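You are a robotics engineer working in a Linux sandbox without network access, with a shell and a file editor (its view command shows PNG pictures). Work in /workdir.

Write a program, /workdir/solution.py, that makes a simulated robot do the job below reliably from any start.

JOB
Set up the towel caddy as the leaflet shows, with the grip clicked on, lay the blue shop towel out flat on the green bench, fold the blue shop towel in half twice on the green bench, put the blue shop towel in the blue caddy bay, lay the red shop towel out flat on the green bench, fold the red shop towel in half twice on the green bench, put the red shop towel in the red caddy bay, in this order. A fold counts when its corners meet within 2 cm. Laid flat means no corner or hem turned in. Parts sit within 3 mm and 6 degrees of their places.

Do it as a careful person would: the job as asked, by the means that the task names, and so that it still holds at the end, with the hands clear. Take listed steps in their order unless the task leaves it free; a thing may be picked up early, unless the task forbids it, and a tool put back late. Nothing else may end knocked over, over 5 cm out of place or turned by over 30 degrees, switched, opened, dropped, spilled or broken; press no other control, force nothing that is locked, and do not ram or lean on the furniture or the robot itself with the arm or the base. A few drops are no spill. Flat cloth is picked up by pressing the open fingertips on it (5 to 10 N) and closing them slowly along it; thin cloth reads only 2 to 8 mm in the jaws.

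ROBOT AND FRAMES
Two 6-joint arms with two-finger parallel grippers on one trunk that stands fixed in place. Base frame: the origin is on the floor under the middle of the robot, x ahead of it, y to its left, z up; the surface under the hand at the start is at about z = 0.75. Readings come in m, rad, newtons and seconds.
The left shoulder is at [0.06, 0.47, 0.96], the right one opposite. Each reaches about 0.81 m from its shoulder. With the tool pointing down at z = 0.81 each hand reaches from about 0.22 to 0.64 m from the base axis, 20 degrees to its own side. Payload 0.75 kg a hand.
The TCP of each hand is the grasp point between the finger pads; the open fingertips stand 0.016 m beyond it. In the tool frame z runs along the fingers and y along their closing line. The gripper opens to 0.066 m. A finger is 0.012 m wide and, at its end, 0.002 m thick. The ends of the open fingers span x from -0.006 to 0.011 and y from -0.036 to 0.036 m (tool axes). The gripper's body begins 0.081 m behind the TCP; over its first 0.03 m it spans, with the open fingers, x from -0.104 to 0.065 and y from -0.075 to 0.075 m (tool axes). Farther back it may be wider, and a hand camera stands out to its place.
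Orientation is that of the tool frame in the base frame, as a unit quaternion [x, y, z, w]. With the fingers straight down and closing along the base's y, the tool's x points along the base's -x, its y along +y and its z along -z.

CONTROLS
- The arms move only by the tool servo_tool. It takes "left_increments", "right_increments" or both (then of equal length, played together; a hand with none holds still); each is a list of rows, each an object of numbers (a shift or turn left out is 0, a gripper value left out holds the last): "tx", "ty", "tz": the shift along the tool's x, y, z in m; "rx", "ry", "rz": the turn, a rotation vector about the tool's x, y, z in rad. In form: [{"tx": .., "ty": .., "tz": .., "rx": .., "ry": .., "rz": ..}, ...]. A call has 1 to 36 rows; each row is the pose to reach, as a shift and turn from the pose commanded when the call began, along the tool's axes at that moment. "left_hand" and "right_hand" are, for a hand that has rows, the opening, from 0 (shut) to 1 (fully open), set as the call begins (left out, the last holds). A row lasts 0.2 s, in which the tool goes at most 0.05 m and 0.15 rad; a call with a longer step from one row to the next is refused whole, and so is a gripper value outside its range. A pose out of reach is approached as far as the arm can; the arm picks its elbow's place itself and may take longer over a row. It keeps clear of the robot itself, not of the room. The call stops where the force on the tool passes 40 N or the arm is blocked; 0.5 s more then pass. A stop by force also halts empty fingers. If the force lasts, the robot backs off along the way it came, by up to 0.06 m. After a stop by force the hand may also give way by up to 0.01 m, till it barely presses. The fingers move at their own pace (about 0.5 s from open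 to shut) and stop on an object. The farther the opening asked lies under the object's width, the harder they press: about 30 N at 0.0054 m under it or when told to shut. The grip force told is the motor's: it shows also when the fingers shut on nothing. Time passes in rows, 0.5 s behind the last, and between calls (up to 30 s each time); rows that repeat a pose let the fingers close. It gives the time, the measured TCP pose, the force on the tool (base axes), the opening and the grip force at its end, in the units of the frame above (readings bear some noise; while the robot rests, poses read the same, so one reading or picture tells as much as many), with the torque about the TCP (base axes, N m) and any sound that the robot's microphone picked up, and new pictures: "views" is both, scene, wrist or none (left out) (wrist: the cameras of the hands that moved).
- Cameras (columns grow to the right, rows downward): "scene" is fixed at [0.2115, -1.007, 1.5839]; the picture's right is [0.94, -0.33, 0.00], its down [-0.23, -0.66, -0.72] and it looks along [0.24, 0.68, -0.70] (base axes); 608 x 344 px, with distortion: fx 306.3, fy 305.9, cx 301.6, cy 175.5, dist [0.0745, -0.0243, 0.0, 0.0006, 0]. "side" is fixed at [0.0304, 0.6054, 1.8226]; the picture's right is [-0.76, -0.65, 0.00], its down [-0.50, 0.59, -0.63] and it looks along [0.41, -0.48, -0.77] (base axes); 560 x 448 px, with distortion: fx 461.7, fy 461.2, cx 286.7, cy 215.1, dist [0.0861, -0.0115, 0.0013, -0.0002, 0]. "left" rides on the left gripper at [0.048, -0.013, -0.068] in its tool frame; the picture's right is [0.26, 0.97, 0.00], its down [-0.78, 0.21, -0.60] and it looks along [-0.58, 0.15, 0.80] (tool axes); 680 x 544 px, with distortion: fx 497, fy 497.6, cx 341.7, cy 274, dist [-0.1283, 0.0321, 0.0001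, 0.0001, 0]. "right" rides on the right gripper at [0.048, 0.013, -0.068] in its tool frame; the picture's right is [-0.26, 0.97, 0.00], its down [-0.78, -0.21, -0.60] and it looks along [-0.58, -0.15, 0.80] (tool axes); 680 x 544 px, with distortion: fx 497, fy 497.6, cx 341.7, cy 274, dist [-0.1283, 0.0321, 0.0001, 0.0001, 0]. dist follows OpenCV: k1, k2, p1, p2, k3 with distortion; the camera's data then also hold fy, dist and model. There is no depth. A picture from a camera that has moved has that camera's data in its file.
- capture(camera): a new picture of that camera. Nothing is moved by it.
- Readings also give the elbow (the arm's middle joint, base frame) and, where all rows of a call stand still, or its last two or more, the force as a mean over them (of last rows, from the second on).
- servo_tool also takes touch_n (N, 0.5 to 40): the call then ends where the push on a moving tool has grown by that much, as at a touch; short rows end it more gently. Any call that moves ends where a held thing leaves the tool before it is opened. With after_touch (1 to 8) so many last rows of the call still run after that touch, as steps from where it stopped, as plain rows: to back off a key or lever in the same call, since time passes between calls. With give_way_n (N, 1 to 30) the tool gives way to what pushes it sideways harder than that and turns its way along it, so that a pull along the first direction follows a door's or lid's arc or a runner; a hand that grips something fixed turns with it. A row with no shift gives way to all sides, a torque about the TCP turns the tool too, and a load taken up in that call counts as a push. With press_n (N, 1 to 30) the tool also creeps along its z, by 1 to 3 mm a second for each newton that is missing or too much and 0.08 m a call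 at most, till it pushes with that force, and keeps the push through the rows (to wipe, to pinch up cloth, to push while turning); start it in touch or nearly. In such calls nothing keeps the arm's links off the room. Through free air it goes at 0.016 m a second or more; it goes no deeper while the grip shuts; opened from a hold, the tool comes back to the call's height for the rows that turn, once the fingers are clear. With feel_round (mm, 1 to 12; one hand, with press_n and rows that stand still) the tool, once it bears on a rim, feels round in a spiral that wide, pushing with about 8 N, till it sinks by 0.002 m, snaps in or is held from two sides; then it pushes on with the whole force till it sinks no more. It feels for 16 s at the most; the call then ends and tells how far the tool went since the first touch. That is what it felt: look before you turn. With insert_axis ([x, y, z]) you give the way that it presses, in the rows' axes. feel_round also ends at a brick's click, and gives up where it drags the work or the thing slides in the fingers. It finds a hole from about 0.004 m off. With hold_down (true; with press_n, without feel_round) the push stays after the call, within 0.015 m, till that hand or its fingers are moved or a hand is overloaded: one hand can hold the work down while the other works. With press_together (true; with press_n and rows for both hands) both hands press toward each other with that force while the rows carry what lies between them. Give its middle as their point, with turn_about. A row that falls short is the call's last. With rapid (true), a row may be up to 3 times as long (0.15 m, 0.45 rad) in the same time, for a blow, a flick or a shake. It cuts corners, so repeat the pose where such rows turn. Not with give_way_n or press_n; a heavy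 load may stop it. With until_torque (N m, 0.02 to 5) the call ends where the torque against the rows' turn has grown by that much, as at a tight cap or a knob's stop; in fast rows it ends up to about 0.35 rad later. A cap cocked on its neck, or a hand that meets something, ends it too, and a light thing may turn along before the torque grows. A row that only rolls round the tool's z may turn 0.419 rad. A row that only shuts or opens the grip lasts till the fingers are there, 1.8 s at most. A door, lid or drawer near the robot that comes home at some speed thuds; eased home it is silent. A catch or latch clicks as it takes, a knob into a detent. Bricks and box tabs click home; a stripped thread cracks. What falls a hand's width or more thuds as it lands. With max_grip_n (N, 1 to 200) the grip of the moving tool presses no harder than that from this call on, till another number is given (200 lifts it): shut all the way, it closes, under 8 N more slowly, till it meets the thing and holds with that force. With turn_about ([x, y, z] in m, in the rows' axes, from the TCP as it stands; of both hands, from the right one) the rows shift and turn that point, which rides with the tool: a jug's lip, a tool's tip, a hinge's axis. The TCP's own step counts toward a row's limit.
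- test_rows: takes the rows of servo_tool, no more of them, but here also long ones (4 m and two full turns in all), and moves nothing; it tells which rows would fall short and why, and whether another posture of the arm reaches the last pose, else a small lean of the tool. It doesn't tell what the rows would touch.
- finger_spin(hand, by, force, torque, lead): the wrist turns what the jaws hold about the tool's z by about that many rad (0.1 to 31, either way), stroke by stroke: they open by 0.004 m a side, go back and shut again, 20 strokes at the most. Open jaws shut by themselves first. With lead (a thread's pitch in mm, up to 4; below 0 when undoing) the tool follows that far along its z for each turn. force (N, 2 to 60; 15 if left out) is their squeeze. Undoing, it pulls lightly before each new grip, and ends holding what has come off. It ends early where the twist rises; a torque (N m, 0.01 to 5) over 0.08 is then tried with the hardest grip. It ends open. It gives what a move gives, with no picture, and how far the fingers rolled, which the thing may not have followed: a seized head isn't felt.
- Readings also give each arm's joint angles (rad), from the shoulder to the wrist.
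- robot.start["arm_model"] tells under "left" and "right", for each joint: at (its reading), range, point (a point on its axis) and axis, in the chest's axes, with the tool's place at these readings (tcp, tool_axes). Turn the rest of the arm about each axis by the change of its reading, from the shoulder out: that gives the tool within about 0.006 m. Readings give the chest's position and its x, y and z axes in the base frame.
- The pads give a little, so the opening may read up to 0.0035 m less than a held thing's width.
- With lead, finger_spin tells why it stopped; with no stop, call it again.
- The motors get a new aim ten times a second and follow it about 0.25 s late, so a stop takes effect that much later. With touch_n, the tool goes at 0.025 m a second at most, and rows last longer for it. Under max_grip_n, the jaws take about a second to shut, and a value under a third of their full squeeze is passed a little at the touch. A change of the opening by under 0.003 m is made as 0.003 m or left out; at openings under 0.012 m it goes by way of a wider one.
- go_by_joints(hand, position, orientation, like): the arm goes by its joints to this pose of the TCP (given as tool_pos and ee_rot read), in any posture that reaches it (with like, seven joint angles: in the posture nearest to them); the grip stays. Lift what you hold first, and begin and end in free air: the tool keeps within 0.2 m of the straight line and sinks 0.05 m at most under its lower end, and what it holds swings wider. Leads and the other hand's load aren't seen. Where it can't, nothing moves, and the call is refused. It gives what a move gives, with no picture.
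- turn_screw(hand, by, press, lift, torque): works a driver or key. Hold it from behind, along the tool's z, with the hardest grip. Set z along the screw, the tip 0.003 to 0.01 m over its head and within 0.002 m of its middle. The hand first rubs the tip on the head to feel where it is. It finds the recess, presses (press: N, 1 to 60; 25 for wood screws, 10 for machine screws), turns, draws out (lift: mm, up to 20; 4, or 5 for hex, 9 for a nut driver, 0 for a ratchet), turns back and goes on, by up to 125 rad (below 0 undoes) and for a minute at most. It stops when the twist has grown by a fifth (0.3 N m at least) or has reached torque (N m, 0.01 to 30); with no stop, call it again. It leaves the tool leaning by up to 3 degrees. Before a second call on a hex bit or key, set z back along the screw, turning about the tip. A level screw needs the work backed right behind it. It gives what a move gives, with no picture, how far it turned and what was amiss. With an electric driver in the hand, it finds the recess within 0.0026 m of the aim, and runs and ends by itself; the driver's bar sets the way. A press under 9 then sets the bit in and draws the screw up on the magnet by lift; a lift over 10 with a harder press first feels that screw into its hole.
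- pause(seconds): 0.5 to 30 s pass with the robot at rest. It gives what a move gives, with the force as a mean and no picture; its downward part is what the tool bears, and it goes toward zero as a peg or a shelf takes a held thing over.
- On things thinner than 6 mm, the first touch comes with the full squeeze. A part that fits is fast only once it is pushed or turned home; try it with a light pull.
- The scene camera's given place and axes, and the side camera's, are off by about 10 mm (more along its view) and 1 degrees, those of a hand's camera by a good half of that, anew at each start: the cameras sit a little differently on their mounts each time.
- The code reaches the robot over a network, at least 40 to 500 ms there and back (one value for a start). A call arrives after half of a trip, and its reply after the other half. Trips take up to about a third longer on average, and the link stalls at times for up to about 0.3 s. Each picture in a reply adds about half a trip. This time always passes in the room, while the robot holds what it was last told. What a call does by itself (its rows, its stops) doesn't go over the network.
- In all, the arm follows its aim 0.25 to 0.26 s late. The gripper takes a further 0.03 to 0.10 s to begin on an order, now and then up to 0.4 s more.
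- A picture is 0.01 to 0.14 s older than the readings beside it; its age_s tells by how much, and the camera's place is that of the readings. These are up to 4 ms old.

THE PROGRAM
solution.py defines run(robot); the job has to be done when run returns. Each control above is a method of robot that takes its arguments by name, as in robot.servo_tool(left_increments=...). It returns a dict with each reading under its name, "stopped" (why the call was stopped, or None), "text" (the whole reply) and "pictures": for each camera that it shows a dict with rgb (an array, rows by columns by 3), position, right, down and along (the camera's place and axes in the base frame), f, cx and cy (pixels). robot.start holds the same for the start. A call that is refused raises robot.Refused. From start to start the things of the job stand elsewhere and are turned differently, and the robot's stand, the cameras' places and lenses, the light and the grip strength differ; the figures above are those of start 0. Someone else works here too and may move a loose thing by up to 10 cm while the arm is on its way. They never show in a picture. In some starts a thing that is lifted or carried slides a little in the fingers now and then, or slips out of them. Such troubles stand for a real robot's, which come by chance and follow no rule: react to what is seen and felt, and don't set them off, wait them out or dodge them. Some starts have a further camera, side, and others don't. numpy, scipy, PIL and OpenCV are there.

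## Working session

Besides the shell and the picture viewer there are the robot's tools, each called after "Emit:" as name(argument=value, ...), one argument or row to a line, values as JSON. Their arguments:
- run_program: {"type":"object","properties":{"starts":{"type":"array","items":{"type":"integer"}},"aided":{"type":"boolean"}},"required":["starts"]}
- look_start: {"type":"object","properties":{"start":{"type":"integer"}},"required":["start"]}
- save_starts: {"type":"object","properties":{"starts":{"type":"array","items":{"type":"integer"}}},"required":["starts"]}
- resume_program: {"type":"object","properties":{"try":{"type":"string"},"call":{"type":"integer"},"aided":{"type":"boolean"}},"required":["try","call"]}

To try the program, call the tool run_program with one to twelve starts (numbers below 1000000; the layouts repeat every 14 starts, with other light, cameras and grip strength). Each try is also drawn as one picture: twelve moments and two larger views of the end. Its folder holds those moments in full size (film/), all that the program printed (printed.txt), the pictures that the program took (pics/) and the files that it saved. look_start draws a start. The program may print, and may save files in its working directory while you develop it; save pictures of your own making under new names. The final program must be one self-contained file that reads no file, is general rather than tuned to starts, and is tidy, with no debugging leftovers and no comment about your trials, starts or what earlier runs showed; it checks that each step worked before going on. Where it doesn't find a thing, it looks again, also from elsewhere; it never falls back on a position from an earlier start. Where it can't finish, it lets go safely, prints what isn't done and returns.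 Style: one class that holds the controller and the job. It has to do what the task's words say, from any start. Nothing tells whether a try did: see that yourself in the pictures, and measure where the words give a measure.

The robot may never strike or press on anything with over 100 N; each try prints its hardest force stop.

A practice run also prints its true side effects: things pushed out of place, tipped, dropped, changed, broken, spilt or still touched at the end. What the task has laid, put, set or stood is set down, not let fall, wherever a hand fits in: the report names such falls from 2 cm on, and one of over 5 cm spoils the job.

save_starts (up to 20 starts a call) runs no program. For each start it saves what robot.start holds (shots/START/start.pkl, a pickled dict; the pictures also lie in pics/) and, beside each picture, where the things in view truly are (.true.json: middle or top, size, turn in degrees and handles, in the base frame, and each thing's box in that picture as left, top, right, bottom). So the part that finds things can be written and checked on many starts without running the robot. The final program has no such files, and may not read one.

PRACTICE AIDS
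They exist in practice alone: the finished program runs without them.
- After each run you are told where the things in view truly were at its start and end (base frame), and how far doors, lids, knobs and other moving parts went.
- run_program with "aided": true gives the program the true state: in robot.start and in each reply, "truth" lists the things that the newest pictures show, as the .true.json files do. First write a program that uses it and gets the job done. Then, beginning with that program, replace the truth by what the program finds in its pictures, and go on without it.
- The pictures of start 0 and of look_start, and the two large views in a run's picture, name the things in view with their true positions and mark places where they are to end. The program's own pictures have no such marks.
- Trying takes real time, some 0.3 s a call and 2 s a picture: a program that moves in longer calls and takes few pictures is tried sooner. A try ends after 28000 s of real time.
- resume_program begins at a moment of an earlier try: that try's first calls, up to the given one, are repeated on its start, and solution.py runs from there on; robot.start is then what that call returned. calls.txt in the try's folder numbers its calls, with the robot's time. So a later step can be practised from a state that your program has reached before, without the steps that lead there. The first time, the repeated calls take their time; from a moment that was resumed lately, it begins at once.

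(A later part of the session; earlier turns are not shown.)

```bash
cd /workdir && sed -n 100,295p src/p7_towel.py
```

```text
                return dict(zip(spots, grips))
        return None

    def plan_tow(self, routes):
        """The poses of shut fingertips that press on the cloth along routes of points, as far as they can go."""
        def spot(hand, point, swivel):
            shoulder = self.arms[hand].points[1]
            along = heading(bearing(point - shoulder) - np.sign(shoulder[1]) * swivel)
            return point + 0.005 * along, along, np.cross(UP, along)

        best = []
        for swivels in itertools.product((0.4, 0.0, 0.8), repeat=len(routes)):
            plans = (self.plan_grips({hand: spot(hand, *stop) for hand, *stop in zip(routes, stops, swivels)}, 0.25)
                     for stops in zip(*routes.values()) if min(stop[0] for stop in stops) > 0.26)
            best = max(best, list(itertools.takewhile(bool, plans)), key=len)
            if len(best) == min(map(len, routes.values())):
                break
        return {hand: [self.grip_pose(plan[hand]) for plan in best] for hand in routes} if len(best) > 1 else None

    def tow(self, towel, paths):
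        """Draws the cloth along the bench under the fingertips; that leaves no crease. Returns the towel as it then lies."""
        poses, place = {hand: path[0] for hand, path in paths.items()}, towel.centre
        if self.approach(towel, poses, 0.0):
            self.touch_down(poses, 5)
            self.move({hand: path[1:] for hand, path in paths.items()}, speed=0.1, rest=1, forces=dict.fromkeys(paths, -5 * UP))
            self.log("towed", [(gap(path[-1], self.pose(hand))[:3] * 1000, fingertips_of(path[-1]) * 1000) for hand, path in paths.items()])
            self.move({hand: self.pose(hand)[0] + 0.09 * UP for hand in paths})
            ends = np.mean([path[-1][0] for path in paths.values()], 0)
            place = ends + 0.08 * unit(towel.centre - ends)
        self.hold(list(paths), grip=dict.fromkeys(paths, 1.0))
        return self.find_towel(towel.colour, place)

    def pinch(self, towel, grips, bite, plies=1):
        """Pinches up so many plies at each grip. Tells whether every hand holds them and no more."""
        poses, hands = {hand: self.grip_pose(grip) for hand, grip in grips.items()}, list(grips)
        if not self.approach(towel, poses, bite / JAW):
            return False
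        self.touch_down(poses, 7)
        if self.hold(hands, 2, grip=dict.fromkeys(hands, 0.0), max_grip_n=30):
            self.hold(hands, 2, grip=dict.fromkeys(hands, 0.0))
        thickest = 0.003 + 0.002 * plies
        jammed = [hand for hand in hands if self.width(hand) > thickest]
        if jammed and bite > 0.035:
            self.log("jammed", [self.width(hand) for hand in grips])
            self.hold(jammed, 2, grip=dict.fromkeys(jammed, 0.4))
            self.hold(jammed, 2, grip=dict.fromkeys(jammed, 0.0))
        self.log("pinched", [(gap(poses[hand], self.pose(hand))[:3] * 1000, self.width(hand), grips[hand].pitch) for hand in grips])
        return all(self.holds_cloth(hand) and (self.width(hand) < thickest or plies > 1) for hand in hands)

    def sweep(self, grips, widths, tilt, force):
        """Takes the pressed fingers through these widths: the inner one stands still at the grip's point,
        and the outer one sweeps over the cloth."""
        def poses(width):
            return {hand: self.grip_pose(grip, -width / 2, -width / 2 * np.sin(tilt), tilt)
                    for hand, grip in grips.items()}

        self.touch_down(poses(widths[0]), force)
        for width in widths[1:]:
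            self.follow({hand: [pose] for hand, pose in poses(width).items()}, forces=dict.fromkeys(grips, -force * UP),
                        grip=dict.fromkeys(grips, width / JAW * (width > 0.011)), max_grip_n=30)
        self.hold(list(grips), 2)
        self.log("swept", [(gap(poses(widths[-1])[hand], self.pose(hand))[:3] * 1000, self.width(hand)) for hand in grips])

    def carry(self, routes, speed):
        """Moves held cloth; after a stop it goes on to the routes' ends. Tells whether every hand still holds it."""
        if self.move(routes, speed):
            self.move({hand: route[-1] for hand, route in routes.items()}, speed)
        return all(map(self.holds_cloth, routes))

    def choose_hem(self, towel, boldness=0.0, favoured=0):
        """The two corners that most likely end one hem, the left hand's first, and whether that hem is to be
        the far one (1) or the near one (-1), of which one may be favoured. None if there are no such corners."""
        options = []
        for first, second in itertools.permutations(self.corners_of(towel)[:7], 2):
            side = self.side_of(towel, first.index, second.index)
            if 0.11 < side.span < SIDE + 0.015 and side.length < 1.1 * SIDE and max(first.doubt, second.doubt) < 3.3:
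                way = 1 if side.outward[0] > -0.3 else -1
                doubt = (first.doubt + second.doubt + side.blur / 5 + 15 * side.bulge.max() - 33 * side.bulge.min()
                         - (0.3 * way + 2 * favoured) * side.outward[0] - 1.5 * side.span + boldness * self.chance.normal())
                options.append((doubt, (first, second)[::-way], way))
        options.sort(key=lambda option: option[0])
        self.log("pairs", [(o[0], o[1][0].point[:2], o[1][1].point[:2]) for o in options[:3]])
        return options[0][1:] if options else None

    @staticmethod
    def spot_on_hem(corner, other, side):
        """Where fingers close across the hem just inside a corner: the point, the way along the hem and the way
        into the cloth. side tells which of the corner's legs leads to the other corner.

        A corner that is folded under the rest shows that hem as its other leg.
        """
        chord = bearing(other.point - corner.point)
        if corner.covered[side] > 0.015:
            along = corner.legs[-side]
            inward = -side * np.cross(UP, along)
            return corner.point + TUNE.edge * along + 0.009 * inward, along, inward
        along = heading(chord + np.clip(wrap(bearing(corner.legs[side]) - chord), -0.6, 0.6))
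        point = corner.point + TUNE.inset * along
        along = heading(bearing(along) + np.clip(wrap(chord - bearing(along)), -0.35, 0.35))
        inward = side * np.cross(UP, along)
        return point + 0.012 * inward, along, inward

    def grips_on_hem(self, corners, way):
        """Grips at both ends of a hem, or None."""
        return self.plan_grips({hand: self.spot_on_hem(corner, other, side) for hand, corner, other, side
                                in zip(HANDS, corners, corners[::-1], (-way, way))}, 0.2)

    def stretch(self, towel, corners, way):
        """Tows the corners apart till their hem lies straight between the arms.

        Returns the towel as it then lies and the hem's ends; those are None if the corners did not come along.
        """
        ends = [at((0.39 + 0.1 * way, WORK[1] + side * 0.127), 0) for side in (1, -1)]
        paths = self.plan_tow({hand: np.linspace(corner.point + 0.009 * corner.inward, end, 6)
                               for hand, corner, end in zip(HANDS, corners, ends)})
        if not paths:
            return self.slide_towel(towel, towel.centre, WORK, 0.0), None
        towel = self.tow(towel, paths)
        tips = [int(np.argmax(towel.outline @ (0.6 * way, side, 0) - 0.5 * np.linalg.norm(towel.outline - end, axis=1)))
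                for side, end in zip((1, -1), ends)]
        misses = np.linalg.norm(towel.outline[tips] - ends, axis=1)
        self.log("stretched", len(paths["left"]), misses * 1000, towel.outline[tips] * 1000)
        return towel, self.corners_of(towel, tips) if misses.max() < 0.05 else None

    def tease(self, towel, corners):
        """Draws out the first of these corners that a hand can reach. Returns the towel as it then lies."""
        for corner in corners:
            route = corner.point + np.outer([0.009, -0.02, -0.05], corner.inward)
            ahead = np.linalg.norm(towel.points - corner.point + 0.04 * corner.inward, axis=2) < 0.025
            if towel.ground[ahead].mean() > 0.85 and route[0][0] > 0.26:
                for hand in HANDS[::1 if corner.point[1] > WORK[1] else -1]:
                    paths = self.plan_tow({hand: route})
                    if paths:
                        return self.tow(towel, paths)
        return towel

    def lay_out(self, grips, way):
        """Lifts the held hem till the towel hangs, draws it taut and lays it down away from the robot (way 1)
        or toward it (-1)."""
        def route(stops, half):
            pitch = 0.2 + 7 * max(0.0, 0.1 - half) * (len(grips) - 1)
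            return {hand: [fingertips_over((x, WORK[1] + side * half),
                                           turn([0, -far * (way < 0), 0]) @ hand_down(-side * np.pi / 2, pitch + 0.5 * far),
                                           height)
                           for run, height in stops for x in [WORK[0] + way * run]
                           for far in [np.clip(x - 0.35, 0, 1) * (0.3 + 7 * height)]]
                    for hand in grips for side in [1 if hand == "left" else -1]}

        widest = (SIDE / 2 - TUNE.inset - 0.001) * (len(grips) - 1)
        half = min(self.half_span(grips), widest)
        start = {hand: self.pose(hand) for hand in grips}
        if not self.carry({hand: [raised(pose, 0.07)] for hand, pose in start.items()}, 0.1):
            self.log("lost early", [self.width(hand) for hand in grips])
            self.move({hand: raised(pose, 0.006) for hand, pose in start.items()}, 0.1)
            return
        self.carry(route(LIFT[:1], half), 0.2)
        while half < widest and half - self.half_span(grips) < 0.004:
            half = min(half + 0.006, widest)
            self.follow({hand: stops * 2 for hand, stops in route(LIFT[:1], half).items()})
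            self.log("taut", half * 1000, self.half_span(grips) * 1000)
        half = min(half, self.half_span(grips) + 0.003)
        self.carry(route(LIFT[1:], half), 0.2)
        self.log("hanging", half * 1000, [self.width(hand) for hand in grips])
        self.hold(list(grips), 3)
        self.carry(route(LAY, half), 0.15)
        self.laid = way * heading(0.0)

    def grip_in_caddy(self, towel):
        """A grip in the middle of a towel that lies in or on the caddy, away from the walls. None if it lies clear."""
        u, v, _ = np.moveaxis(np.abs((towel.points - self.caddy[0]) @ self.caddy[1]), 2, 0)
        beyond = np.maximum(u - CADDY_U, v - CADDY_V)
        if (towel.inner & (beyond < -0.01)).sum() < 2500:
            return None
        free = (beyond < -0.035) & (u > 0.08) | (beyond > 0.03)
        k = np.unravel_index(np.argmax(ndimage.distance_transform_edt(towel.inner) * free), free.shape)
        along, inward, _ = self.caddy[1].T
        return self.plan_grips({"right": (at(towel.points[k], (FLOOR + 0.002) * (beyond[k] < 0)), along, inward)})

    def offer_hem(self, towel, boldness):
        """Moves the towel till both hands can take one of its hems.

        Returns it as it then lies, the grips (None if it came to none) and the way in which to lay it.
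        """
        def turn_for(left, right):
            return wrap(-np.pi / 2 - bearing(right.point - left.point))

        way = 0
        if np.linalg.norm(towel.centre - WORK) > 0.15:
            corners, way = self.choose_hem(towel) or (None, 0)
            towel = self.tease(towel, self.corners_of(towel)[:1])
            towel = self.slide_towel(towel, towel.centre, WORK - [0.015, 0, 0], way and np.clip(turn_for(*corners), -1.15, 1.15))
        for _ in range(3):
            corners, way = self.choose_hem(towel, boldness, way) or (None, 0)
            if not corners:
                break
            grips = self.grips_on_hem(corners, way)
```

```bash
cd /workdir && cat src/p6_towel_vision.py src/p2_motion.py
```

```text
    # ---------------------------------------------------------------- seeing a towel

    def views_of(self, place, distance=0.42):
        """Views of a place on the bench from three sides; away from the middle, all by the nearer hand."""
        views = []
        for hand, slant in TOWEL_VIEWS:
            hand = hand if abs(place[1] - WORK[1]) < 0.13 else HANDS[int(place[1] < 0)]
            self.park(HANDS[hand == "left"])
            pose = self.vantage(hand, at(place, 0), distance, slant)
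            if pose is not None and self.try_jump(hand, pose):
                if self.width(hand) < 0.06:
                    self.hold([hand], grip={hand: 1.0})
                views.append(self.look(hand))
        return views

    @staticmethod
    def votes_for(colour, view, points):
        """1 where the view shows cloth at the points, -1 where it shows the ground, else 0."""
        pixels = pixels_of(view, points)
        seen, cloth, green, wood = (sample(view.masks[kind], pixels) for kind in ("seen", colour, "green", "wood"))
        return cv2.GaussianBlur(seen * (cloth - np.maximum(green, wood) * (1 - cloth)), (0, 0), 0.8)

    def outline_towel(self, colour, views, place, height=0.001):
        """The towel's footprint and its outline, anticlockwise in steps of a millimetre. None if there is none.

        A raised edge lies elsewhere in each view, a flat one doesn't; blur is that spread, in mm.
        """
        points = grid(np.subtract(place[:2], 0.3), np.add(place[:2], 0.3), 0.001, height)
        votes = np.array([self.votes_for(colour, view, points) for view in views])
        outer = (votes.max(0) > 0.3) & (points[..., 0] < 0.82) & (points[..., 1] < 0.53)
        inner = outer & (votes.min(0) > -0.3)
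        most = cv2.morphologyEx((outer & (votes.mean(0) > 0.05)).astype(np.uint8), cv2.MORPH_OPEN, np.ones((3, 3)))
        contour = largest_contour(most)
        if cv2.contourArea(contour) < 8000:
            return None
        hidden = ndimage.binary_dilation(~np.any([sample(view.masks["seen"], pixels_of(view, points)) > 0.5
                                                  for view in views], 0), iterations=2)
        hidden &= cv2.fillConvexPoly(np.zeros_like(most), cv2.convexHull(contour), 1) > 0
        contour, inner, outer = largest_contour(most | hidden), inner | hidden, outer | hidden
        most = cv2.drawContours(np.zeros_like(most), [contour], 0, 1, -1) > 0
        ring = ndimage.gaussian_filter1d(contour[:, 0, ::-1].astype(float), 1.2, axis=0, mode="wrap")
        lengths = np.r_[0, np.cumsum(np.linalg.norm(np.diff(ring, axis=0, append=ring[:1]), axis=1))]
        ring = np.transpose([np.interp(np.arange(lengths[-1] - 0.5), lengths[:-1], x, period=lengths[-1])
                             for x in ring.T])
        outward = unit(np.roll(ring, -4, 0) - np.roll(ring, 4, 0))[:, ::-1] * [1, -1]
        blur = sum(ndimage.map_coordinates((outer & ~inner).astype(np.float32), (ring + k * outward).T, order=1)
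                   for k in range(-7, 8))
        outline = at(points[0, 0], 0) + 0.001 * np.c_[ring + 0.5 * outward, np.zeros(len(ring))]
        return SimpleNamespace(colour=colour, points=points, inner=inner & most, outer=outer, outline=outline,
                               ground=votes.min(0) < -0.5, blur=blur, area=most.sum() * 1e-6, centre=at(points[most].mean(0), 0))

    def find_towel(self, colour, guess=None):
        """Looks for the towel, first where it is expected."""
        for place in ([] if guess is None else [guess]) + TOWEL_PLACES:
            for _ in range(3):
                views = self.views_of(place)
                towel = self.outline_towel(colour, views, place) if views else None
                if not towel:
                    break
                if np.linalg.norm(towel.centre[:2] - place[:2]) < 0.06 + max(0.0, 0.05 - towel.area):
                    return self.seen(towel, views)
                place = towel.centre
        raise JobError(f"the {colour} towel is not to be seen")

    def unmoved(self, towel, view, point):
        """Whether the view shows the towel round this point as it was mapped."""
        near = np.linalg.norm(towel.points[..., :2] - point[:2], axis=2) < 0.045
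        votes = self.votes_for(towel.colour, view, towel.points)
        cloth = votes[near & ndimage.binary_erosion(towel.inner, iterations=4)]
        ground = votes[near & ~ndimage.binary_dilation(towel.outer, iterations=4)]
        self.log("unmoved", len(cloth), (cloth < -0.5).mean(), len(ground), (ground > 0.5).mean() if len(ground) else 0)
        return (cloth < -0.5).sum() <= 0.12 * len(cloth) and (ground > 0.5).sum() <= 0.35 * len(ground) + 150

    @staticmethod
    def corners_of(towel, indices=None):
        """The outline's corners, or these points of it: their legs, and how unlike a flat corner of cloth they are."""
        def shifted(steps):
            return np.roll(towel.outline, -steps, 0)

        def covered(k, side, leg):
            """How far the outline leaves this leg outward, as it does where the leg runs under another layer."""
            run = towel.outline[(k + side * np.arange(15, 76)) % len(towel.blur)]
            return ((run - run[0]) @ np.cross(leg, side * UP)).max()

        ahead, behind = unit(shifted(22) - shifted(5)), unit(shifted(-22) - shifted(-5))
        sine = np.cross(ahead, behind)[:, 2]
        angle = np.arctan2(sine, (ahead * behind).sum(1)) % (2 * np.pi)
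        tips = shifted(5) + ahead * (np.cross(shifted(-5) - shifted(5), behind)[:, 2] / np.maximum(sine, 0.3))[:, None]
        blunt = np.linalg.norm(tips - towel.outline, axis=1)
        tip_blur, leg_blur = (ndimage.uniform_filter1d(towel.blur, size, mode="wrap") for size in (13, 45))
        doubt = np.abs(angle - np.pi / 2) / 0.45 + np.maximum(blunt - 0.002, 0) / 0.003 + tip_blur / 4 + leg_blur / 4
        if indices is None:
            indices = sorted(np.flatnonzero(doubt == ndimage.minimum_filter1d(doubt, 61, mode="wrap")), key=doubt.item)
        return [SimpleNamespace(index=k, point=towel.outline[k], legs={1: ahead[k], -1: behind[k]}, doubt=doubt[k],
                                inward=unit(ahead[k] + behind[k]),
                                covered={1: covered(k, 1, ahead[k]), -1: covered(k, -1, behind[k])}) for k in indices]

    @staticmethod
    def side_of(towel, start, end):
        """The outline from one of its points to another: its points, span, length and blur, and how it bulges."""
        indices = (start + np.arange((end - start) % len(towel.blur) + 1)) % len(towel.blur)
        points = towel.outline[indices]
        outward = np.cross(unit(points[-1] - points[0]), UP)
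        return SimpleNamespace(points=points, span=np.linalg.norm(points[-1] - points[0]), length=0.001 * len(indices),
                               blur=towel.blur[indices].mean(), outward=outward, bulge=(points - points[0]) @ outward)

    def quad_of(self, towel):
        """The towel as a four-sided figure, anticlockwise: the corners where its sides would meet, how far the
        cloth falls short of each, and each side's span and bend."""
        angle = np.radians(cv2.minAreaRect(towel.outline[:, :2].astype(np.float32))[2])
        tips = [int(np.argmax(towel.outline @ heading(angle + (k + 0.5) * np.pi / 2))) for k in range(4)]
        normals, offsets, bends = [], [], []
        for k in range(4):
            points = self.side_of(towel, tips[k], tips[k - 3]).points[:, :2]
            first, second = (np.median(points[int(a * len(points)):int(b * len(points)) + 1], 0)
                             for a, b in ((0.08, 0.4), (0.6, 0.92)))
            across = angle + (k + 1) * np.pi / 2
            normals.append(heading(across + np.clip(wrap(bearing(second - first) - np.pi / 2 - across), -0.5, 0.5))[:2])
            offsets.append(normals[k] @ (first + second) / 2)
            bends.append(np.percentile(np.abs(points @ normals[k] - offsets[k]), 90))
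        corners = np.array([at(np.linalg.solve([normals[k - 1], normals[k]], [offsets[k - 1], offsets[k]]), 0)
                            for k in range(4)])
        inward = unit(towel.centre - corners)
        curls = np.array([((towel.outline - corner) @ way).min() for corner, way in zip(corners, inward)])
        return SimpleNamespace(corners=corners, curls=curls, bends=np.array(bends),
                               sides=np.linalg.norm(np.roll(corners, -1, 0) - corners, axis=1))

    @staticmethod
    def span_of(towel, point, way):
        """How far the towel reaches this way from a point on it."""
        ahead, beside = ((towel.outline - point) @ axis for axis in (way, np.cross(UP, way)))
        return np.median(ahead[(ahead > 0) & (np.abs(beside) < 0.012)])

    def folds_of(self, towel):
        """How often the towel is neatly folded in half, as far as its outline tells. None if it lies otherwise."""
        quad = self.quad_of(towel)
        if quad.sides.min() > SIDE - 0.03 and towel.area > 0.895 * SIDE ** 2 and quad.bends.max() < 0.0125:
            return 0
        for folds, width in ((1, SIDE), (2, SIDE / 2)):
            if np.abs(np.sort(quad.sides) - [SIDE / 2 - 0.01, SIDE / 2 - 0.005, width, width]).max() < 0.022:
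                return folds
        return None
    # ------------------------------------------------------------------ kinematics

    def make_arm(self, hand):
        start = self.robot.start
        model = start["arm_model"][hand]
        chest, axes = np.array(start["chest position"]), np.array(start["chest axes"]).T
        limits = np.array(model["range"])[JOINTS]
        tool = Rotation.from_matrix(axes @ np.array(model["tool_axes"]).T).as_matrix()
        return SimpleNamespace(
            home=np.array(model["at"])[JOINTS], low=limits[:, 0], high=limits[:, 1],
            points=chest + np.array(model["point"])[JOINTS] @ axes.T,
            axes=unit(np.array(model["axis"])[JOINTS] @ axes.T),
            tool=(chest + axes @ np.array(model["tcp"]), tool),
            offset=np.zeros(6), base=(np.zeros(3), np.eye(3)), way=np.zeros(6), opening=1.0, lost=True)

    def forward(self, hand, q):
        """The tool's pose and Jacobian at these joint angles."""
        arm = self.arms[hand]
        (shift, rotation), axes, points = arm.base, [], []
        for axis, point, angle in zip(arm.axes, arm.points, q - arm.home):
            axes.append(rotation @ axis)
            points.append(rotation @ point + shift)
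            rotation = rotation @ turn(axis * angle)
            shift = points[-1] - rotation @ point
        pose = compose((shift, rotation), arm.tool)
        axes = np.array(axes)
        return pose, np.vstack([np.cross(axes, pose[0] - np.array(points)).T, axes.T])

    def inverse(self, hand, pose, seed):
        """Joint angles near the seed for this pose, and how far they miss it."""
        q = np.array(seed, float)
        for _ in range(40):
            now, jacobian = self.forward(hand, q)
            miss = gap(now, pose)
            if np.abs(miss).max() < 1e-5:
                break
            step = np.linalg.solve(jacobian.T @ jacobian + 1e-5 * np.eye(6), jacobian.T @ miss)
            q += step * min(1.0, 0.4 / np.abs(step).max())
        return q, np.abs(miss).max()

    def posture(self, hand, pose, margin=0.06):
        """Elbow-up joint angles for this pose, or None where it is not comfortably in reach."""
        arm = self.arms[hand]
        side = np.sign(arm.axes[0][2])
        wrist = pose[0] - 0.2 * pose[1][:, 2] - arm.points[1]
        if np.linalg.norm(wrist) > 0.6 - margin / 8:
            return None
        azimuth = bearing(wrist)
        roll = wrap(azimuth - bearing(turn([0, 0, -np.pi / 2]) @ pose[1][:, 1]))
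        q, miss = self.inverse(hand, pose, [side * azimuth, 0.3, 1.6, 0.0, 1.3, side * roll])
        inside = (q > arm.low + margin).all() and (q < arm.high - margin).all()
        return q if miss < 1e-4 and inside and q[4] > 0.25 else None

    def read_pose(self, hand):
        rotation = Rotation.from_quat(self.state[hand + "_ee_rot"]).as_matrix()
        return compose(self.arms[hand].base, (np.array(self.state[hand + "_tool_pos"]), rotation))

    def joints(self, hand):
        """The true joint angles: the motors' readings plus their calibrated offsets."""
        seed = np.array(self.state[hand + "_joint angles"])[JOINTS]
        return self.inverse(hand, self.read_pose(hand), seed)[0] + self.arms[hand].offset

    def pose(self, hand):
        return self.forward(hand, self.joints(hand))[0]

    def width(self, hand):
        return self.state[hand + "_gripper_width"]

    # ---------------------------------------------------------------------- motion

    @staticmethod
    def lag(q, way):
        """How far each joint rests from its command after moving that way (sag and friction)."""
        upper, fore, tool = np.sin([q[1] + 0.197, q[1] + q[2], q[1] + q[2] + q[4]])
        rising = [-2.8, -13.8 + 8.9 * upper + 13.5 * fore + 4.9 * tool, -1.0, -2.3, -4.6, -2.9]
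        falling = [2.8, 9.5 + 26.4 * upper + 19.2 * fore + 5.1 * tool, 14.5, 2.3, 3.0, 2.9]
        return (np.array(rising) * (1 + way) + np.array(falling) * (1 - way)) / 2000

    def commands(self, hand, path, forces):
        """Poses to command so that the soft arm follows the path and pushes with the forces."""
        arm = self.arms[hand]
        q = anchor = self.joints(hand)
        way, poses = arm.way.copy(), []
        for pose, force in zip(path, forces):
            q, miss = self.inverse(hand, pose, q)
            if miss > 1e-3 or (q < arm.low).any() or (q > arm.high).any():
                raise JobError(f"the {hand} hand cannot reach {np.round(pose[0], 2)}")
            moved = np.abs(q - anchor) > 0.0008
            way[moved], anchor = np.sign(q - anchor)[moved], np.where(moved, q, anchor)
            bend = self.forward(hand, q)[1][:3].T @ force / STIFFNESS
            poses.append(self.forward(hand, q - arm.offset - self.lag(q, way) + bend)[0])
        return poses, way

    def servo(self, commands, grip=None, **options):
        """Plays commanded poses, as many for each hand. Returns why it stopped early, if it did."""
        queue = [{hand: self.arms[hand].command for hand in commands}]
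        for poses in zip(*commands.values()):
            last, row = queue[-1], dict(zip(commands, poses))
            steps = [gap(last[hand], row[hand]) for hand in commands]
            parts = int(max(max(np.linalg.norm(s[:3]) / ROW_SHIFT, np.linalg.norm(s[3:]) / ROW_TURN)
                            for s in steps) / (2.9 if options.get("rapid") else 1)) + 1
            queue += [{hand: blend(last[hand], row[hand], k / parts) for hand in commands}
                      for k in range(1, parts + 1)]
        for first in range(1, len(queue), MAX_ROWS):
            rows, call = queue[first:first + MAX_ROWS], dict(options)
            for hand in commands:
                arm = self.arms[hand]
                shifts = [compose(invert(arm.command), row[hand]) for row in rows]
                call[hand + "_increments"] = [
                    dict(zip(("tx", "ty", "tz", "rx", "ry", "rz"), map(float, (*p, *turn_of(r)))))
                    for p, r in shifts]
                if grip and hand in grip:
                    call[hand + "_hand"] = arm.opening = float(np.clip(grip[hand], 0, 1))
            self.state = self.robot.servo_tool(**call)
            for hand in commands:
                self.arms[hand].command = rows[-1][hand]
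            stopped = self.state["stopped"] or next(
                (news for news in ("out of reach", "commanded pose") if news in self.state["text"]), None)
            if stopped:
                for hand in commands:
                    self.arms[hand].lost = True
                return stopped
        return None

    def jump(self, hand, pose, q=None):
        """Goes by the joints through free air; this also makes the commanded pose known again."""
        arm = self.arms[hand]
        q = self.posture(hand, pose, 0.02) if q is None else q
        if q is None:
            raise JobError(f"the {hand} hand cannot reach {np.round(pose[0], 2)}")
        way = q - self.joints(hand)
        way = np.sign(way) * (np.abs(way) > 0.003)
        motors = q - arm.offset - self.lag(q, way)
        command = self.forward(hand, motors)[0]
        position, rotation = compose(invert(arm.base), command)
        self.state = self.robot.go_by_joints(
            hand=hand, position=position.tolist(), orientation=Rotation.from_matrix(rotation).as_quat().tolist(),
            like=np.insert(motors, 2, 0.0).tolist())
        arm.command, arm.goal, arm.way, arm.lost = command, pose, way, False

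    def try_jump(self, hand, pose):
        """Jumps to the pose if there is a way, and tells whether there was."""
        try:
            self.jump(hand, pose)
        except (JobError, self.robot.Refused):
            return False
        return True

    def follow(self, paths, grip=None, forces=None, **options):
        """Follows one pose a row with each hand. Returns why it stopped early, if it did."""
        commands = {}
        for hand, path in paths.items():
            arm = self.arms[hand]
            if arm.lost:
                self.jump(hand, self.pose(hand), self.joints(hand))
            push = (forces or {}).get(hand, np.zeros(3))
            commands[hand], arm.way = self.commands(hand, path, np.broadcast_to(push, (len(path), 3)))
            arm.goal = path[-1]
        return self.servo(commands, grip, **options)

    def move(self, routes, speed=0.2, rest=0, **options):
        """Eases each hand through its waypoints (poses, or points at the same orientation)."""
        legs = {}
        for hand, route in routes.items():
            legs[hand] = [self.pose(hand)]
            facing = self.arms[hand].goal[1]
            for stop in route if isinstance(route, list) else [route]:
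                facing = stop[1] if isinstance(stop, tuple) else facing
                legs[hand].append(stop if isinstance(stop, tuple) else (np.array(stop, float), facing))
        times = np.max([[max(np.linalg.norm(step[:3]) / speed, np.linalg.norm(step[3:]) / 0.62, 0.01)
                         for step in map(gap, leg[:-1], leg[1:])] for leg in legs.values()], axis=0)
        marks = np.r_[0, np.cumsum(times)]
        count = int(np.ceil(marks[-1] / ROW_TIME)) + 1
        pace = np.minimum(1, np.minimum(np.arange(count) + 0.6, np.arange(count, 0, -1) - 0.4))
        places = np.interp(np.cumsum(pace) / pace.sum() * marks[-1], marks, np.arange(len(marks)))
        paths = {hand: [blend(leg[k], leg[k + 1], place - k)
                        for place in places for k in [min(int(place), len(leg) - 2)]] + [leg[-1]] * rest
                 for hand, leg in legs.items()}
        return self.follow(paths, **options)

    def hold(self, hands, rows=1, **options):
        """Keeps the commanded poses for some rows, as while the fingers move."""
        return self.servo({hand: [self.arms[hand].command] * rows for hand in hands}, **options)
```

```bash
cd /workdir && cat full.py exp6.py build.py an6.py an8.py; cat src/p1_init.py
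```

```text
from devrun import *
K=int(os.getcwd().split('start')[-1]) if 'start' in os.getcwd() else 0
def full(robot,assemble=True,colours=('blue','red'),cls=Dev):
    s=cls(Counting(robot)); s.has_side='side' in robot.start['pictures']; s.robot.truth=robot.start.get('truth')
    s.log('TUNE',vars(TUNE)); s.calibrate(); s.save('cal')
    if assemble:
        try: s.set_up_caddy()
        except JobError as e: s.log('ASSEMBLY FAILED',e)
    for c in colours:
        try: s.put_away(c); s.log('DONE',c)
        except JobError as e:
            s.log('TOWEL FAILED',c,e)
            for h in HANDS: s.park(h)
            if c=='blue': break
    for h in HANDS: s.park(h)
from full import *
import glob
from dev import loadview
RUN=int(os.path.basename(os.getcwd())[:3]) if os.path.basename(os.getcwd())[:3].isdigit() else 0
class Exp6(Dev):
    style='plain'; squeeze=30
    def snap(s,tag,hands=('right',)):
        for h in hands:
            p=s.robot.capture(camera=h)['pictures'][h]['rgb']; cv2.imwrite(f'w_{s.colour}_{tag}_{h[0]}.png',np.ascontiguousarray(p[::-1,::-1,::-1]))
    def truth(s,tag):
        super().truth(tag)
        if s.second and tag in('pinched','plumb','hanging'): s.snap(tag)
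    second=False
    def pinch(s,towel,grips,bite,plies=1):
        s.second=plies==2
        if plies!=2 or s.style=='plain': return super().pinch(towel,grips,bite,plies)
        poses, hands = {hand: s.grip_pose(grip) for hand, grip in grips.items()}, list(grips)
        if not s.approach(towel, poses, s.stages[0][0]/66 if s.style=='two' else bite / JAW): return False
        if s.style=='steps':
            s.touch_down(poses,7); s.snap('66')
            for w in (50,36,24,14):
                s.hold(hands,2,grip=dict.fromkeys(hands,w/66),max_grip_n=30); s.snap(str(w))
            s.hold(hands,2,grip=dict.fromkeys(hands,0.0))
        if s.style=='zip':
            s.move({'right':raised(poses['right'],.03)},grip={'right':.044/JAW})
            s.touch_down({'left':poses['left']},7); s.hold(['left'],2,grip={'left':0.0},max_grip_n=30); s.snap('zip'); Dev.truth(s,'zipped')
            s.touch_down({'right':poses['right']},7); s.snap('44'); s.hold(['right'],2,grip={'right':0.0},max_grip_n=30)
        if s.style=='two':
            for k,(w0,w1,F) in enumerate(s.stages):
                if k:
                    s.follow({h:[raised(poses[h],z) for z in (0,.002,.004)] for h in hands})
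                    s.hold(hands,2,grip=dict.fromkeys(hands,w0/66))
                    s.follow({h:[raised(poses[h],z) for z in (.002,0,0,0)] for h in hands},forces=dict.fromkeys(hands,np.outer([0,.4,.8,1],-F*UP)))
                else: s.touch_down(poses,F)
                s.snap(f'a{k}'); s.hold(hands,2,grip=dict.fromkeys(hands,w1/66),max_grip_n=s.squeeze)
                if k<len(s.stages)-1: s.snap(f'b{k}'); Dev.truth(s,'gathered')
        s.log("pinched", [(gap(poses[hand], s.pose(hand))[:3] * 1000, s.width(hand), grips[hand].pitch) for hand in grips])
        return all(map(s.holds_cloth,hands))
def one(robot,colour,cls=Exp6,**kw):
    s=cls(Counting(robot)); s.has_side='side' in robot.start['pictures']; s.robot.truth=robot.start.get('truth')
    vars(TUNE).update(dict(passes=2,steps=10,until=2,colour=colour),**kw); s.style=kw.get('style','plain'); s.stages=kw.get('stages')
    s.log('TUNE',vars(TUNE)); s.calibrate()
    if colour=='red':
        b=s.find_towel('blue'); s.slide_towel(b,b.centre,at((.30,.40),0),0.0)
    s.put_away(colour)

def again(robot,f,**kw):
    s=Exp6.load(robot,'/workdir/runs/'+f+'.pkl'); s.has_side=any('side' in x for x in os.listdir('/workdir/runs/'+f.split('/')[0]+'/pics'))
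    vars(s).update(kw); s.log('TUNE',dict(vars(TUNE),**kw)); c=s.colour
    t=s.outline_towel(c,[loadview(x)[0] for x in sorted(glob.glob('/workdir/runs/'+f.split('/')[0]+'/views/*.pkl')) if int(x[-7:-4])<=s.robot.n][-3:],WORK); s.robot.truth=robot.start.get('truth'); s.seen(t,[]) if 0 else s.log('SEEN','TRUE',(np.array(s.true(c+' shop towel')['own_corners'])*1000-[0,0,750]).round().astype(int)); s.log('STATE',c,1); t=s.fold(t,1); s.log('STATE',c,s.folds_of(t)); return s
import glob,sys
src=''.join(open(f).read() for f in sorted(glob.glob('/workdir/src/p*.py')))
open('/workdir/job.py','w').write(src)
if len(sys.argv)>1: open('/workdir/solution.py','w').write(src)
# follow each corner through fold 2
import sys,glob,re,numpy as np
f=lambda a:str(np.round(a).astype(int).tolist()).replace(' ','')
def arr(l,tag): return np.array(eval('[['+l.split(tag)[1].split('[[',1)[1].lstrip('[').split(']]')[0]+']]'),float)
for d in sorted(glob.glob(f'runs/{sys.argv[1]}*')):
    L=open(d+'/log.txt').read().split('\n')
    for i,l in enumerate(L):
        if 'TRUE plumb' in l and [x for x in L[:i] if 'STATE' in x][-1].endswith(' 1'):
            S=[arr(x,'TRUE') for x in L[:i] if 'SEEN' in x]; Pn=arr([x for x in L[:i] if 'TRUE pinched' in x][-1],'pinched'); P=arr(l,'plumb')
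            E=arr([x for x in L[i:] if 'SEEN' in x][0],'TRUE'); A=S[-1]; B=S[-2] if len(S)>1 else A
            o=np.argsort(-A[:,0]); far=sorted(o[:2],key=lambda k:-A[k,2]); near=sorted(o[2:],key=lambda k:-A[k,2]); BO,LI=far; TO,UI=near
            sp=[x for x in L[:i] if 'spans' in x][-2:]; mx=np.mean([eval(x[x.rindex('['):])[0] for x in sp]); g=[x for x in L[:i] if 'pinched' in x and 'TRUE' not in x][-1]
            ax=B[BO]-B[TO]; ax/=np.linalg.norm(ax)
            print(d[14:],'z',f(A[[BO,LI,UI,TO],2]),'strip x-mid',f(A[[BO,LI,UI,TO],0]-mx),'drawn in',f((Pn-A)[[BO,LI,UI,TO],0]),'plumb z',f(P[[BO,LI,UI,TO],2]),'end',f(E[BO,0]-E[[LI,UI,TO],0]),f(E[[LI,UI,TO],1]-E[BO,1]),f(E[[BO,LI,UI,TO],2]),'MAX',round(max(np.linalg.norm(a-b) for a in E for b in E)),'w',f([x[1]*1e4 for x in eval(g.split('pinched')[1])]))
# follow the corners through the stow: protrusion toward the open end (e) and sideways (n), relative to BO
import sys,glob,re,numpy as np
f=lambda a:str(np.round(a).astype(int).tolist()).replace(' ','')
def arr(l,tag): return np.array(eval('[['+l.split(tag)[1].split('[[',1)[1].lstrip('[').split(']]')[0]+']]'),float)
for d in sorted(glob.glob(f'runs/{sys.argv[1]}*')):
    L=open(d+'/log.txt').read().split('\n')
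    for i,l in enumerate(L):
        if 'TRUE scooped' in l:
            j=[k for k in range(i) if 'TRUE hanging' in L[k]][-1]
            A=arr([x for x in L[:j] if 'SEEN' in x][-1],'TRUE'); S=[arr(x,'TRUE') for x in L[j:i] if 'SEEN' in x]; H=arr(L[j],'hanging')
            way=np.sign(S[0][:,0].mean()-.395e3)*-1
            o=np.argsort(-way*A[:,0]); BO,LI=sorted(o[:2],key=lambda k:-A[k,2]); TO,UI=sorted(o[2:],key=lambda k:-A[k,2]); K=[LI,UI,TO]
            def rel(C,e): e=np.array(e,float); n=np.cross([0,0,1],e); return f((C[K]-C[BO])@e)+f((C[K]-C[BO])@n)+'z'+f(C[[BO]+K,2])+' %d'%max(np.linalg.norm(a-b) for a in C for b in C)
            out=[d[14:],'fold',rel(S[0],[-way,0,0]),'staged',rel(S[-1],[0,1,0]),'scoop',rel(arr(l,'scooped'),[0,1,0])]
            for tag in ('on rim','in bay'):
                x=[x for x in L[i:i+8] if 'TRUE '+tag in x]
                if x: out+=[tag,rel(arr(x[0],tag),[0,1,0])]
            x=[x for x in L[i:i+14] if 'SEEN' in x and 'TRUE [[' in x]
            if x and arr(x[0],'TRUE')[:,1].mean()<-200: out+=['end',rel(arr(x[0],'TRUE'),[0,1,0])]
            print(*out)

def project(view, camera, points):
    """Pixels of points, for the view's lens at this camera pose."""
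    local = (np.reshape(points, (-1, 3)) - camera[0]) @ camera[1]
    x, y = local[:, :2].T / np.maximum(local[:, 2], 1e-3)
    r2 = np.minimum(x * x + y * y, 2.0)
    k1, k2, p1, p2 = view.dist[:4]
    radial = 1 + k1 * r2 + k2 * r2 * r2
    bent = np.c_[x * radial + 2 * p1 * x * y + p2 * (r2 + 2 * x * x),
                 y * radial + p1 * (r2 + 2 * y * y) + 2 * p2 * x * y]
    return bent * view.lens.diagonal()[:2] + view.lens[:2, 2]


def rays(view, pixels):
    """World directions of pixels."""
    flat = cv2.undistortPoints(np.reshape(pixels, (-1, 1, 2)).astype(float), view.lens, view.dist)[:, 0]
    return np.c_[flat, np.ones(len(flat))] @ view.camera[1].T


def on_level(view, pixels, height):
    """Where pixels lie if they are at this height over the bench."""
    way = rays(view, pixels)
    return view.camera[0] + way * ((BENCH_Z + height - view.camera[0][2]) / way[:, 2:])


def sample(image, pixels):
    """The values of an image or a mask at pixels (a two-dimensional array of them), zero outside."""
    pixels = pixels.astype(np.float32)
    values = cv2.remap(image, pixels[..., 0], pixels[..., 1], cv2.INTER_LINEAR, borderValue=0)
    return values / np.float32(255 if image.ndim == 2 else 1)


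def grid(low, high, step, height=0.0):
    """Points over the bench: rows run along x, columns along y."""
    x, y = np.meshgrid(np.arange(low[0], high[0], step), np.arange(low[1], high[1], step), indexing="ij")
    return np.dstack([x, y, np.full_like(x, BENCH_Z + height)])


def pixels_of(view, points):
    """The pixels of a grid of world points; those behind the camera lie far outside."""
    pixels = project(view, view.camera, points).reshape(*points.shape[:-1], 2)
    local = (points - view.camera[0]) @ view.camera[1]
    pixels[np.linalg.norm(local[..., :2], axis=-1) > 1.3 * local[..., 2]] = -100
    return pixels


def largest_contour(mask):
    contours = cv2.findContours(mask, cv2.RETR_EXTERNAL, cv2.CHAIN_APPROX_NONE)[0]
    return max(contours, key=cv2.contourArea, default=np.zeros((1, 1, 2), np.int32))


def chroma(rgb, blur=0.8):
    """Log red/green, log blue/green and brightness."""
    image = cv2.GaussianBlur(rgb.astype(np.float32), (0, 0), blur) + 2
    return np.log(image[..., 0] / image[..., 1]), np.log(image[..., 2] / image[..., 1]), image.max(2)


def edge(start, end, outward, inside, outside, spacing=0.004):
    """A straight edge of a model, between two kinds of colour."""
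    start, end = np.array(start, float), np.array(end, float)
    length = np.linalg.norm(end - start)
    along = np.linspace(0.0015, length - 0.0015, max(3, int(length / spacing)))
    return SimpleNamespace(points=start + along[:, None] * unit(end - start), tangent=unit(end - start),
                           outward=np.array(outward, float), inside=inside, outside=outside)


class TowelJob:
    """The controller of both arms and the job they do."""

    def __init__(self, robot):
        self.robot = robot
        self.state = robot.start
        self.arms = {hand: self.make_arm(hand) for hand in HANDS}
        for hand, arm in self.arms.items():
            picture = robot.start["pictures"][hand]
            arm.command = arm.goal = self.read_pose(hand)
            arm.mount = arm.read_mount = compose(invert(arm.goal), self.read_camera(picture))
            arm.gains = self.white_balance(picture["rgb"])
        self.caddy = self.held = None
        self.laid = heading(0.0)         # toward the edge by which the towel was last laid down
        self.chance = np.random.default_rng(0)
```

```bash
cd /workdir && for r in 038 039 040 041 042 043 044 045 064 065; do for d in runs/${r}_*; do grep -h -o "bites[^)]*)\|bites[^]]*]" $d/log.txt 2>/dev/null | head -1; done | sort | uniq -c | sed "s/^/$r /"; done; python3 an6.py 062; cat exp7.py
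```

```text
041      10 bites': [0.03, 0.066]
064       1 bites': [0.04, 0.066]
065       1 bites': [0.04, 0.066]
100 z [3,1,1,8] strip x-mid [140,141,-134,-136] drawn in [-27,-20,30,31] plumb z [38,29,31,34] end [14,21,21] [3,12,10] [2,1,1,10] MAX 25 w [33,44]
100 z [3,1,1,10] strip x-mid [140,143,-132,-132] drawn in [-27,-28,30,29] plumb z [45,34,33,38] end [15,8,12] [2,5,6] [1,1,4,14] MAX 19 w [33,41]
89 z [3,1,1,6] strip x-mid [144,142,-133,-130] drawn in [-27,-26,31,31] plumb z [32,30,21,32] end [4,20,6] [0,20,2] [4,6,1,10] MAX 28 w [34,45]
89 z [5,1,1,7] strip x-mid [143,142,-129,-131] drawn in [-25,-25,32,49] plumb z [30,27,30,57] end [2,3,-10] [-1,2,-6] [1,2,4,14] MAX 18 w [48,45]
90 z [3,1,1,2] strip x-mid [133,135,-140,-142] drawn in [-28,-29,32,32] plumb z [34,32,33,34] end [5,4,6] [-1,4,5] [1,3,4,7] MAX 10 w [34,46]
91 z [12,1,1,3] strip x-mid [132,136,-140,-142] drawn in [-36,-35,30,29] plumb z [34,32,28,29] end [4,23,28] [2,4,6] [1,2,1,1] MAX 29 w [36,39]
91 z [5,1,1,10] strip x-mid [136,137,-136,-138] drawn in [-29,-28,30,30] plumb z [32,15,32,33] end [24,10,11] [17,5,3] [2,1,1,15] MAX 29 w [34,39]
92 z [2,1,1,7] strip x-mid [143,143,-131,-132] drawn in [-27,-28,30,30] plumb z [34,32,29,31] end [7,8,14] [3,4,1] [1,2,3,9] MAX 16 w [38,37]
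92 z [3,1,1,13] strip x-mid [143,147,-124,-130] drawn in [-27,-17,25,30] plumb z [32,5,31,37] end [28,4,2] [22,6,1] [1,1,1,16] MAX 37 w [37,35]
94 z [3,1,1,8] strip x-mid [139,140,-134,-135] drawn in [-32,-33,29,28] plumb z [43,32,31,33] end [11,5,12] [3,2,4] [1,3,4,11] MAX 16 w [36,45]
94 z [15,1,1,4] strip x-mid [137,144,-131,-136] drawn in [-26,-22,31,32] plumb z [36,15,35,35] end [16,-1,2] [12,-1,0] [1,1,3,8] MAX 21 w [60,39]
95 z [3,1,1,4] strip x-mid [140,139,-135,-136] drawn in [-28,-27,29,31] plumb z [34,28,34,45] end [8,8,-7] [2,0,-7] [2,3,5,8] MAX 18 w [34,46]
96 z [3,1,1,8] strip x-mid [139,141,-135,-136] drawn in [-25,-25,34,33] plumb z [31,30,30,30] end [-1,14,15] [-2,2,1] [1,2,1,9] MAX 18 w [35,45]
96 z [9,1,1,6] strip x-mid [138,140,-135,-136] drawn in [-28,-28,30,30] plumb z [29,13,32,32] end [25,9,10] [17,5,4] [2,1,2,11] MAX 30 w [35,45]
97 z [3,1,1,6] strip x-mid [142,143,-131,-133] drawn in [-26,-22,35,32] plumb z [38,30,36,35] end [17,20,25] [3,7,10] [3,1,1,6] MAX 27 w [34,39]
97 z [6,1,1,3] strip x-mid [140,140,-132,-134] drawn in [-27,-28,30,32] plumb z [35,32,30,35] end [4,9,10] [0,10,9] [1,2,3,7] MAX 15 w [34,39]
98 z [4,1,1,6] strip x-mid [142,143,-132,-134] drawn in [-30,-29,33,32] plumb z [43,36,33,33] end [13,16,24] [1,8,13] [2,2,2,8] MAX 28 w [34,42]
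98 z [3,1,1,9] strip x-mid [140,141,-132,-133] drawn in [-32,-32,29,29] plumb z [47,37,32,34] end [15,14,21] [3,6,9] [2,1,3,14] MAX 26 w [39,45]
99 z [9,1,1,7] strip x-mid [134,136,-140,-140] drawn in [-35,-35,30,30] plumb z [35,34,32,35] end [4,4,8] [-1,2,5] [1,2,4,11] MAX 14 w [45,47]
from exp6 import *
RECIPES=dict(base=[(66,0,7,30)],soft=[(66,0,3,30)],two=[(40,0,7,30),(58,0,7,30)],narrow=[(42,0,9,30)],fast=[(66,0,7,200)],part=[(40,20,7,30),(60,0,7,30)])
class Exp7(Exp6):
    plan=()
    def corners(s):
        s.robot.capture(camera='side' if s.has_side else 'scene'); return np.array(s.true(s.colour+' shop towel')['own_corners'])*1000-[0,0,750]
    def gather(s,towel,grips,name,tag):
        poses, hands = {hand: s.grip_pose(grip) for hand, grip in grips.items()}, list(grips); R=RECIPES[name]
        s.approach(towel,poses,R[0][0]/66)
        for k,(w0,w1,F,sq) in enumerate(R):
            if k:
                s.follow({h:[poses[h]]*2 for h in hands},grip=dict.fromkeys(hands,max(14,R[k-1][1]+3)/66))
                s.follow({h:[raised(poses[h],z) for z in (.008,.016,.02)] for h in hands})
                s.hold(hands,1,grip=dict.fromkeys(hands,w0/66))
            s.touch_down(poses,F)
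            if k: s.snap(tag+'a')
            s.hold(hands,2,grip=dict.fromkeys(hands,w1/66),max_grip_n=sq)
        s.log("pinched", [(gap(poses[hand], s.pose(hand))[:3] * 1000, s.width(hand), grips[hand].pitch) for hand in grips])
        return poses
    def pinch(s,towel,grips,bite,plies=1):
        s.second=plies==2
        if plies!=2: return Dev.pinch(s,towel,grips,bite,plies)
        s.log('RECIPE',s.plan[-1]); s.gather(towel,grips,s.plan[-1],'m'); return all(map(s.holds_cloth,HANDS))
    def trial(s,towel,node,name,tag):
        (far_right, far_left, near_left, near_right), angle = s.square_of(towel, SIDE/2); spots=[]
        for side, far, near in ((-1, far_left, near_left), (1, far_right, near_right)):
            ahead = unit(far - near); inward = side * np.cross(UP, ahead); spot = (far + near) / 2 + 0.03 * inward
            before, behind, beside = (s.span_of(towel, spot, axis) for axis in (ahead, -ahead, -inward))
            spots.append(spot + ((before - behind) / 2+node*SIDE/20) * ahead + (.02 - beside) * inward)
        left, right = spots; along = unit(right - left); ahead = np.cross(UP, along)
        g=s.plan_grips({"left": (left, along, ahead), "right": (right, -along, ahead)}, .35)
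        if not g: s.log('no grips'); return towel
        A=s.corners(); P=s.gather(towel,g,name,tag); W=[round(s.width(h)*1e4) for h in HANDS]
        s.move({h:raised(p,.04) for h,p in P.items()},.1,rest=1); B=s.corners(); s.snap(tag+'b')
        o=np.argsort(-A[:,0]); BO,LI=sorted(o[:2],key=lambda k:-A[k,2]); TO,UI=sorted(o[2:],key=lambda k:-A[k,2]); o=[BO,LI,UI,TO]
        tip=fingertips_of(s.pose('right'))*1000-[0,0,750]; f=lambda a:str(np.round(a).astype(int).tolist()).replace(' ','')
        short=np.array([1,1,0,0] if node>0 else [0,0,1,1])
        used=np.abs(A[o,0]-right[0]*1000)-np.where(short,np.linalg.norm((B[o]-tip)[:,[0,2]],axis=1),np.abs(B[o,0]-tip[0])+22)
        s.log('TRIAL',name,node,'used',f(used),'w',f(W),'pitch',[round(x.pitch,2) for x in g.values()])
        s.touch_down(P,5); s.hold(HANDS,2,grip=dict.fromkeys(HANDS,1.0)); s.move({h:s.pose(h)[0]+.08*UP for h in HANDS},.15)
        return s.find_towel(s.colour,WORK)
    tried=False
    def fold(s,towel,folds):
        if folds==1 and not s.tried and abs(s.square_of(towel,SIDE/2)[1])<.3:
            s.tried=True
            for node,name,tag in zip((5,-5),s.plan,'fn'): towel=s.trial(towel,node,name,tag)
            s.log('STATE',s.colour,1)
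        return super().fold(towel,folds)
```

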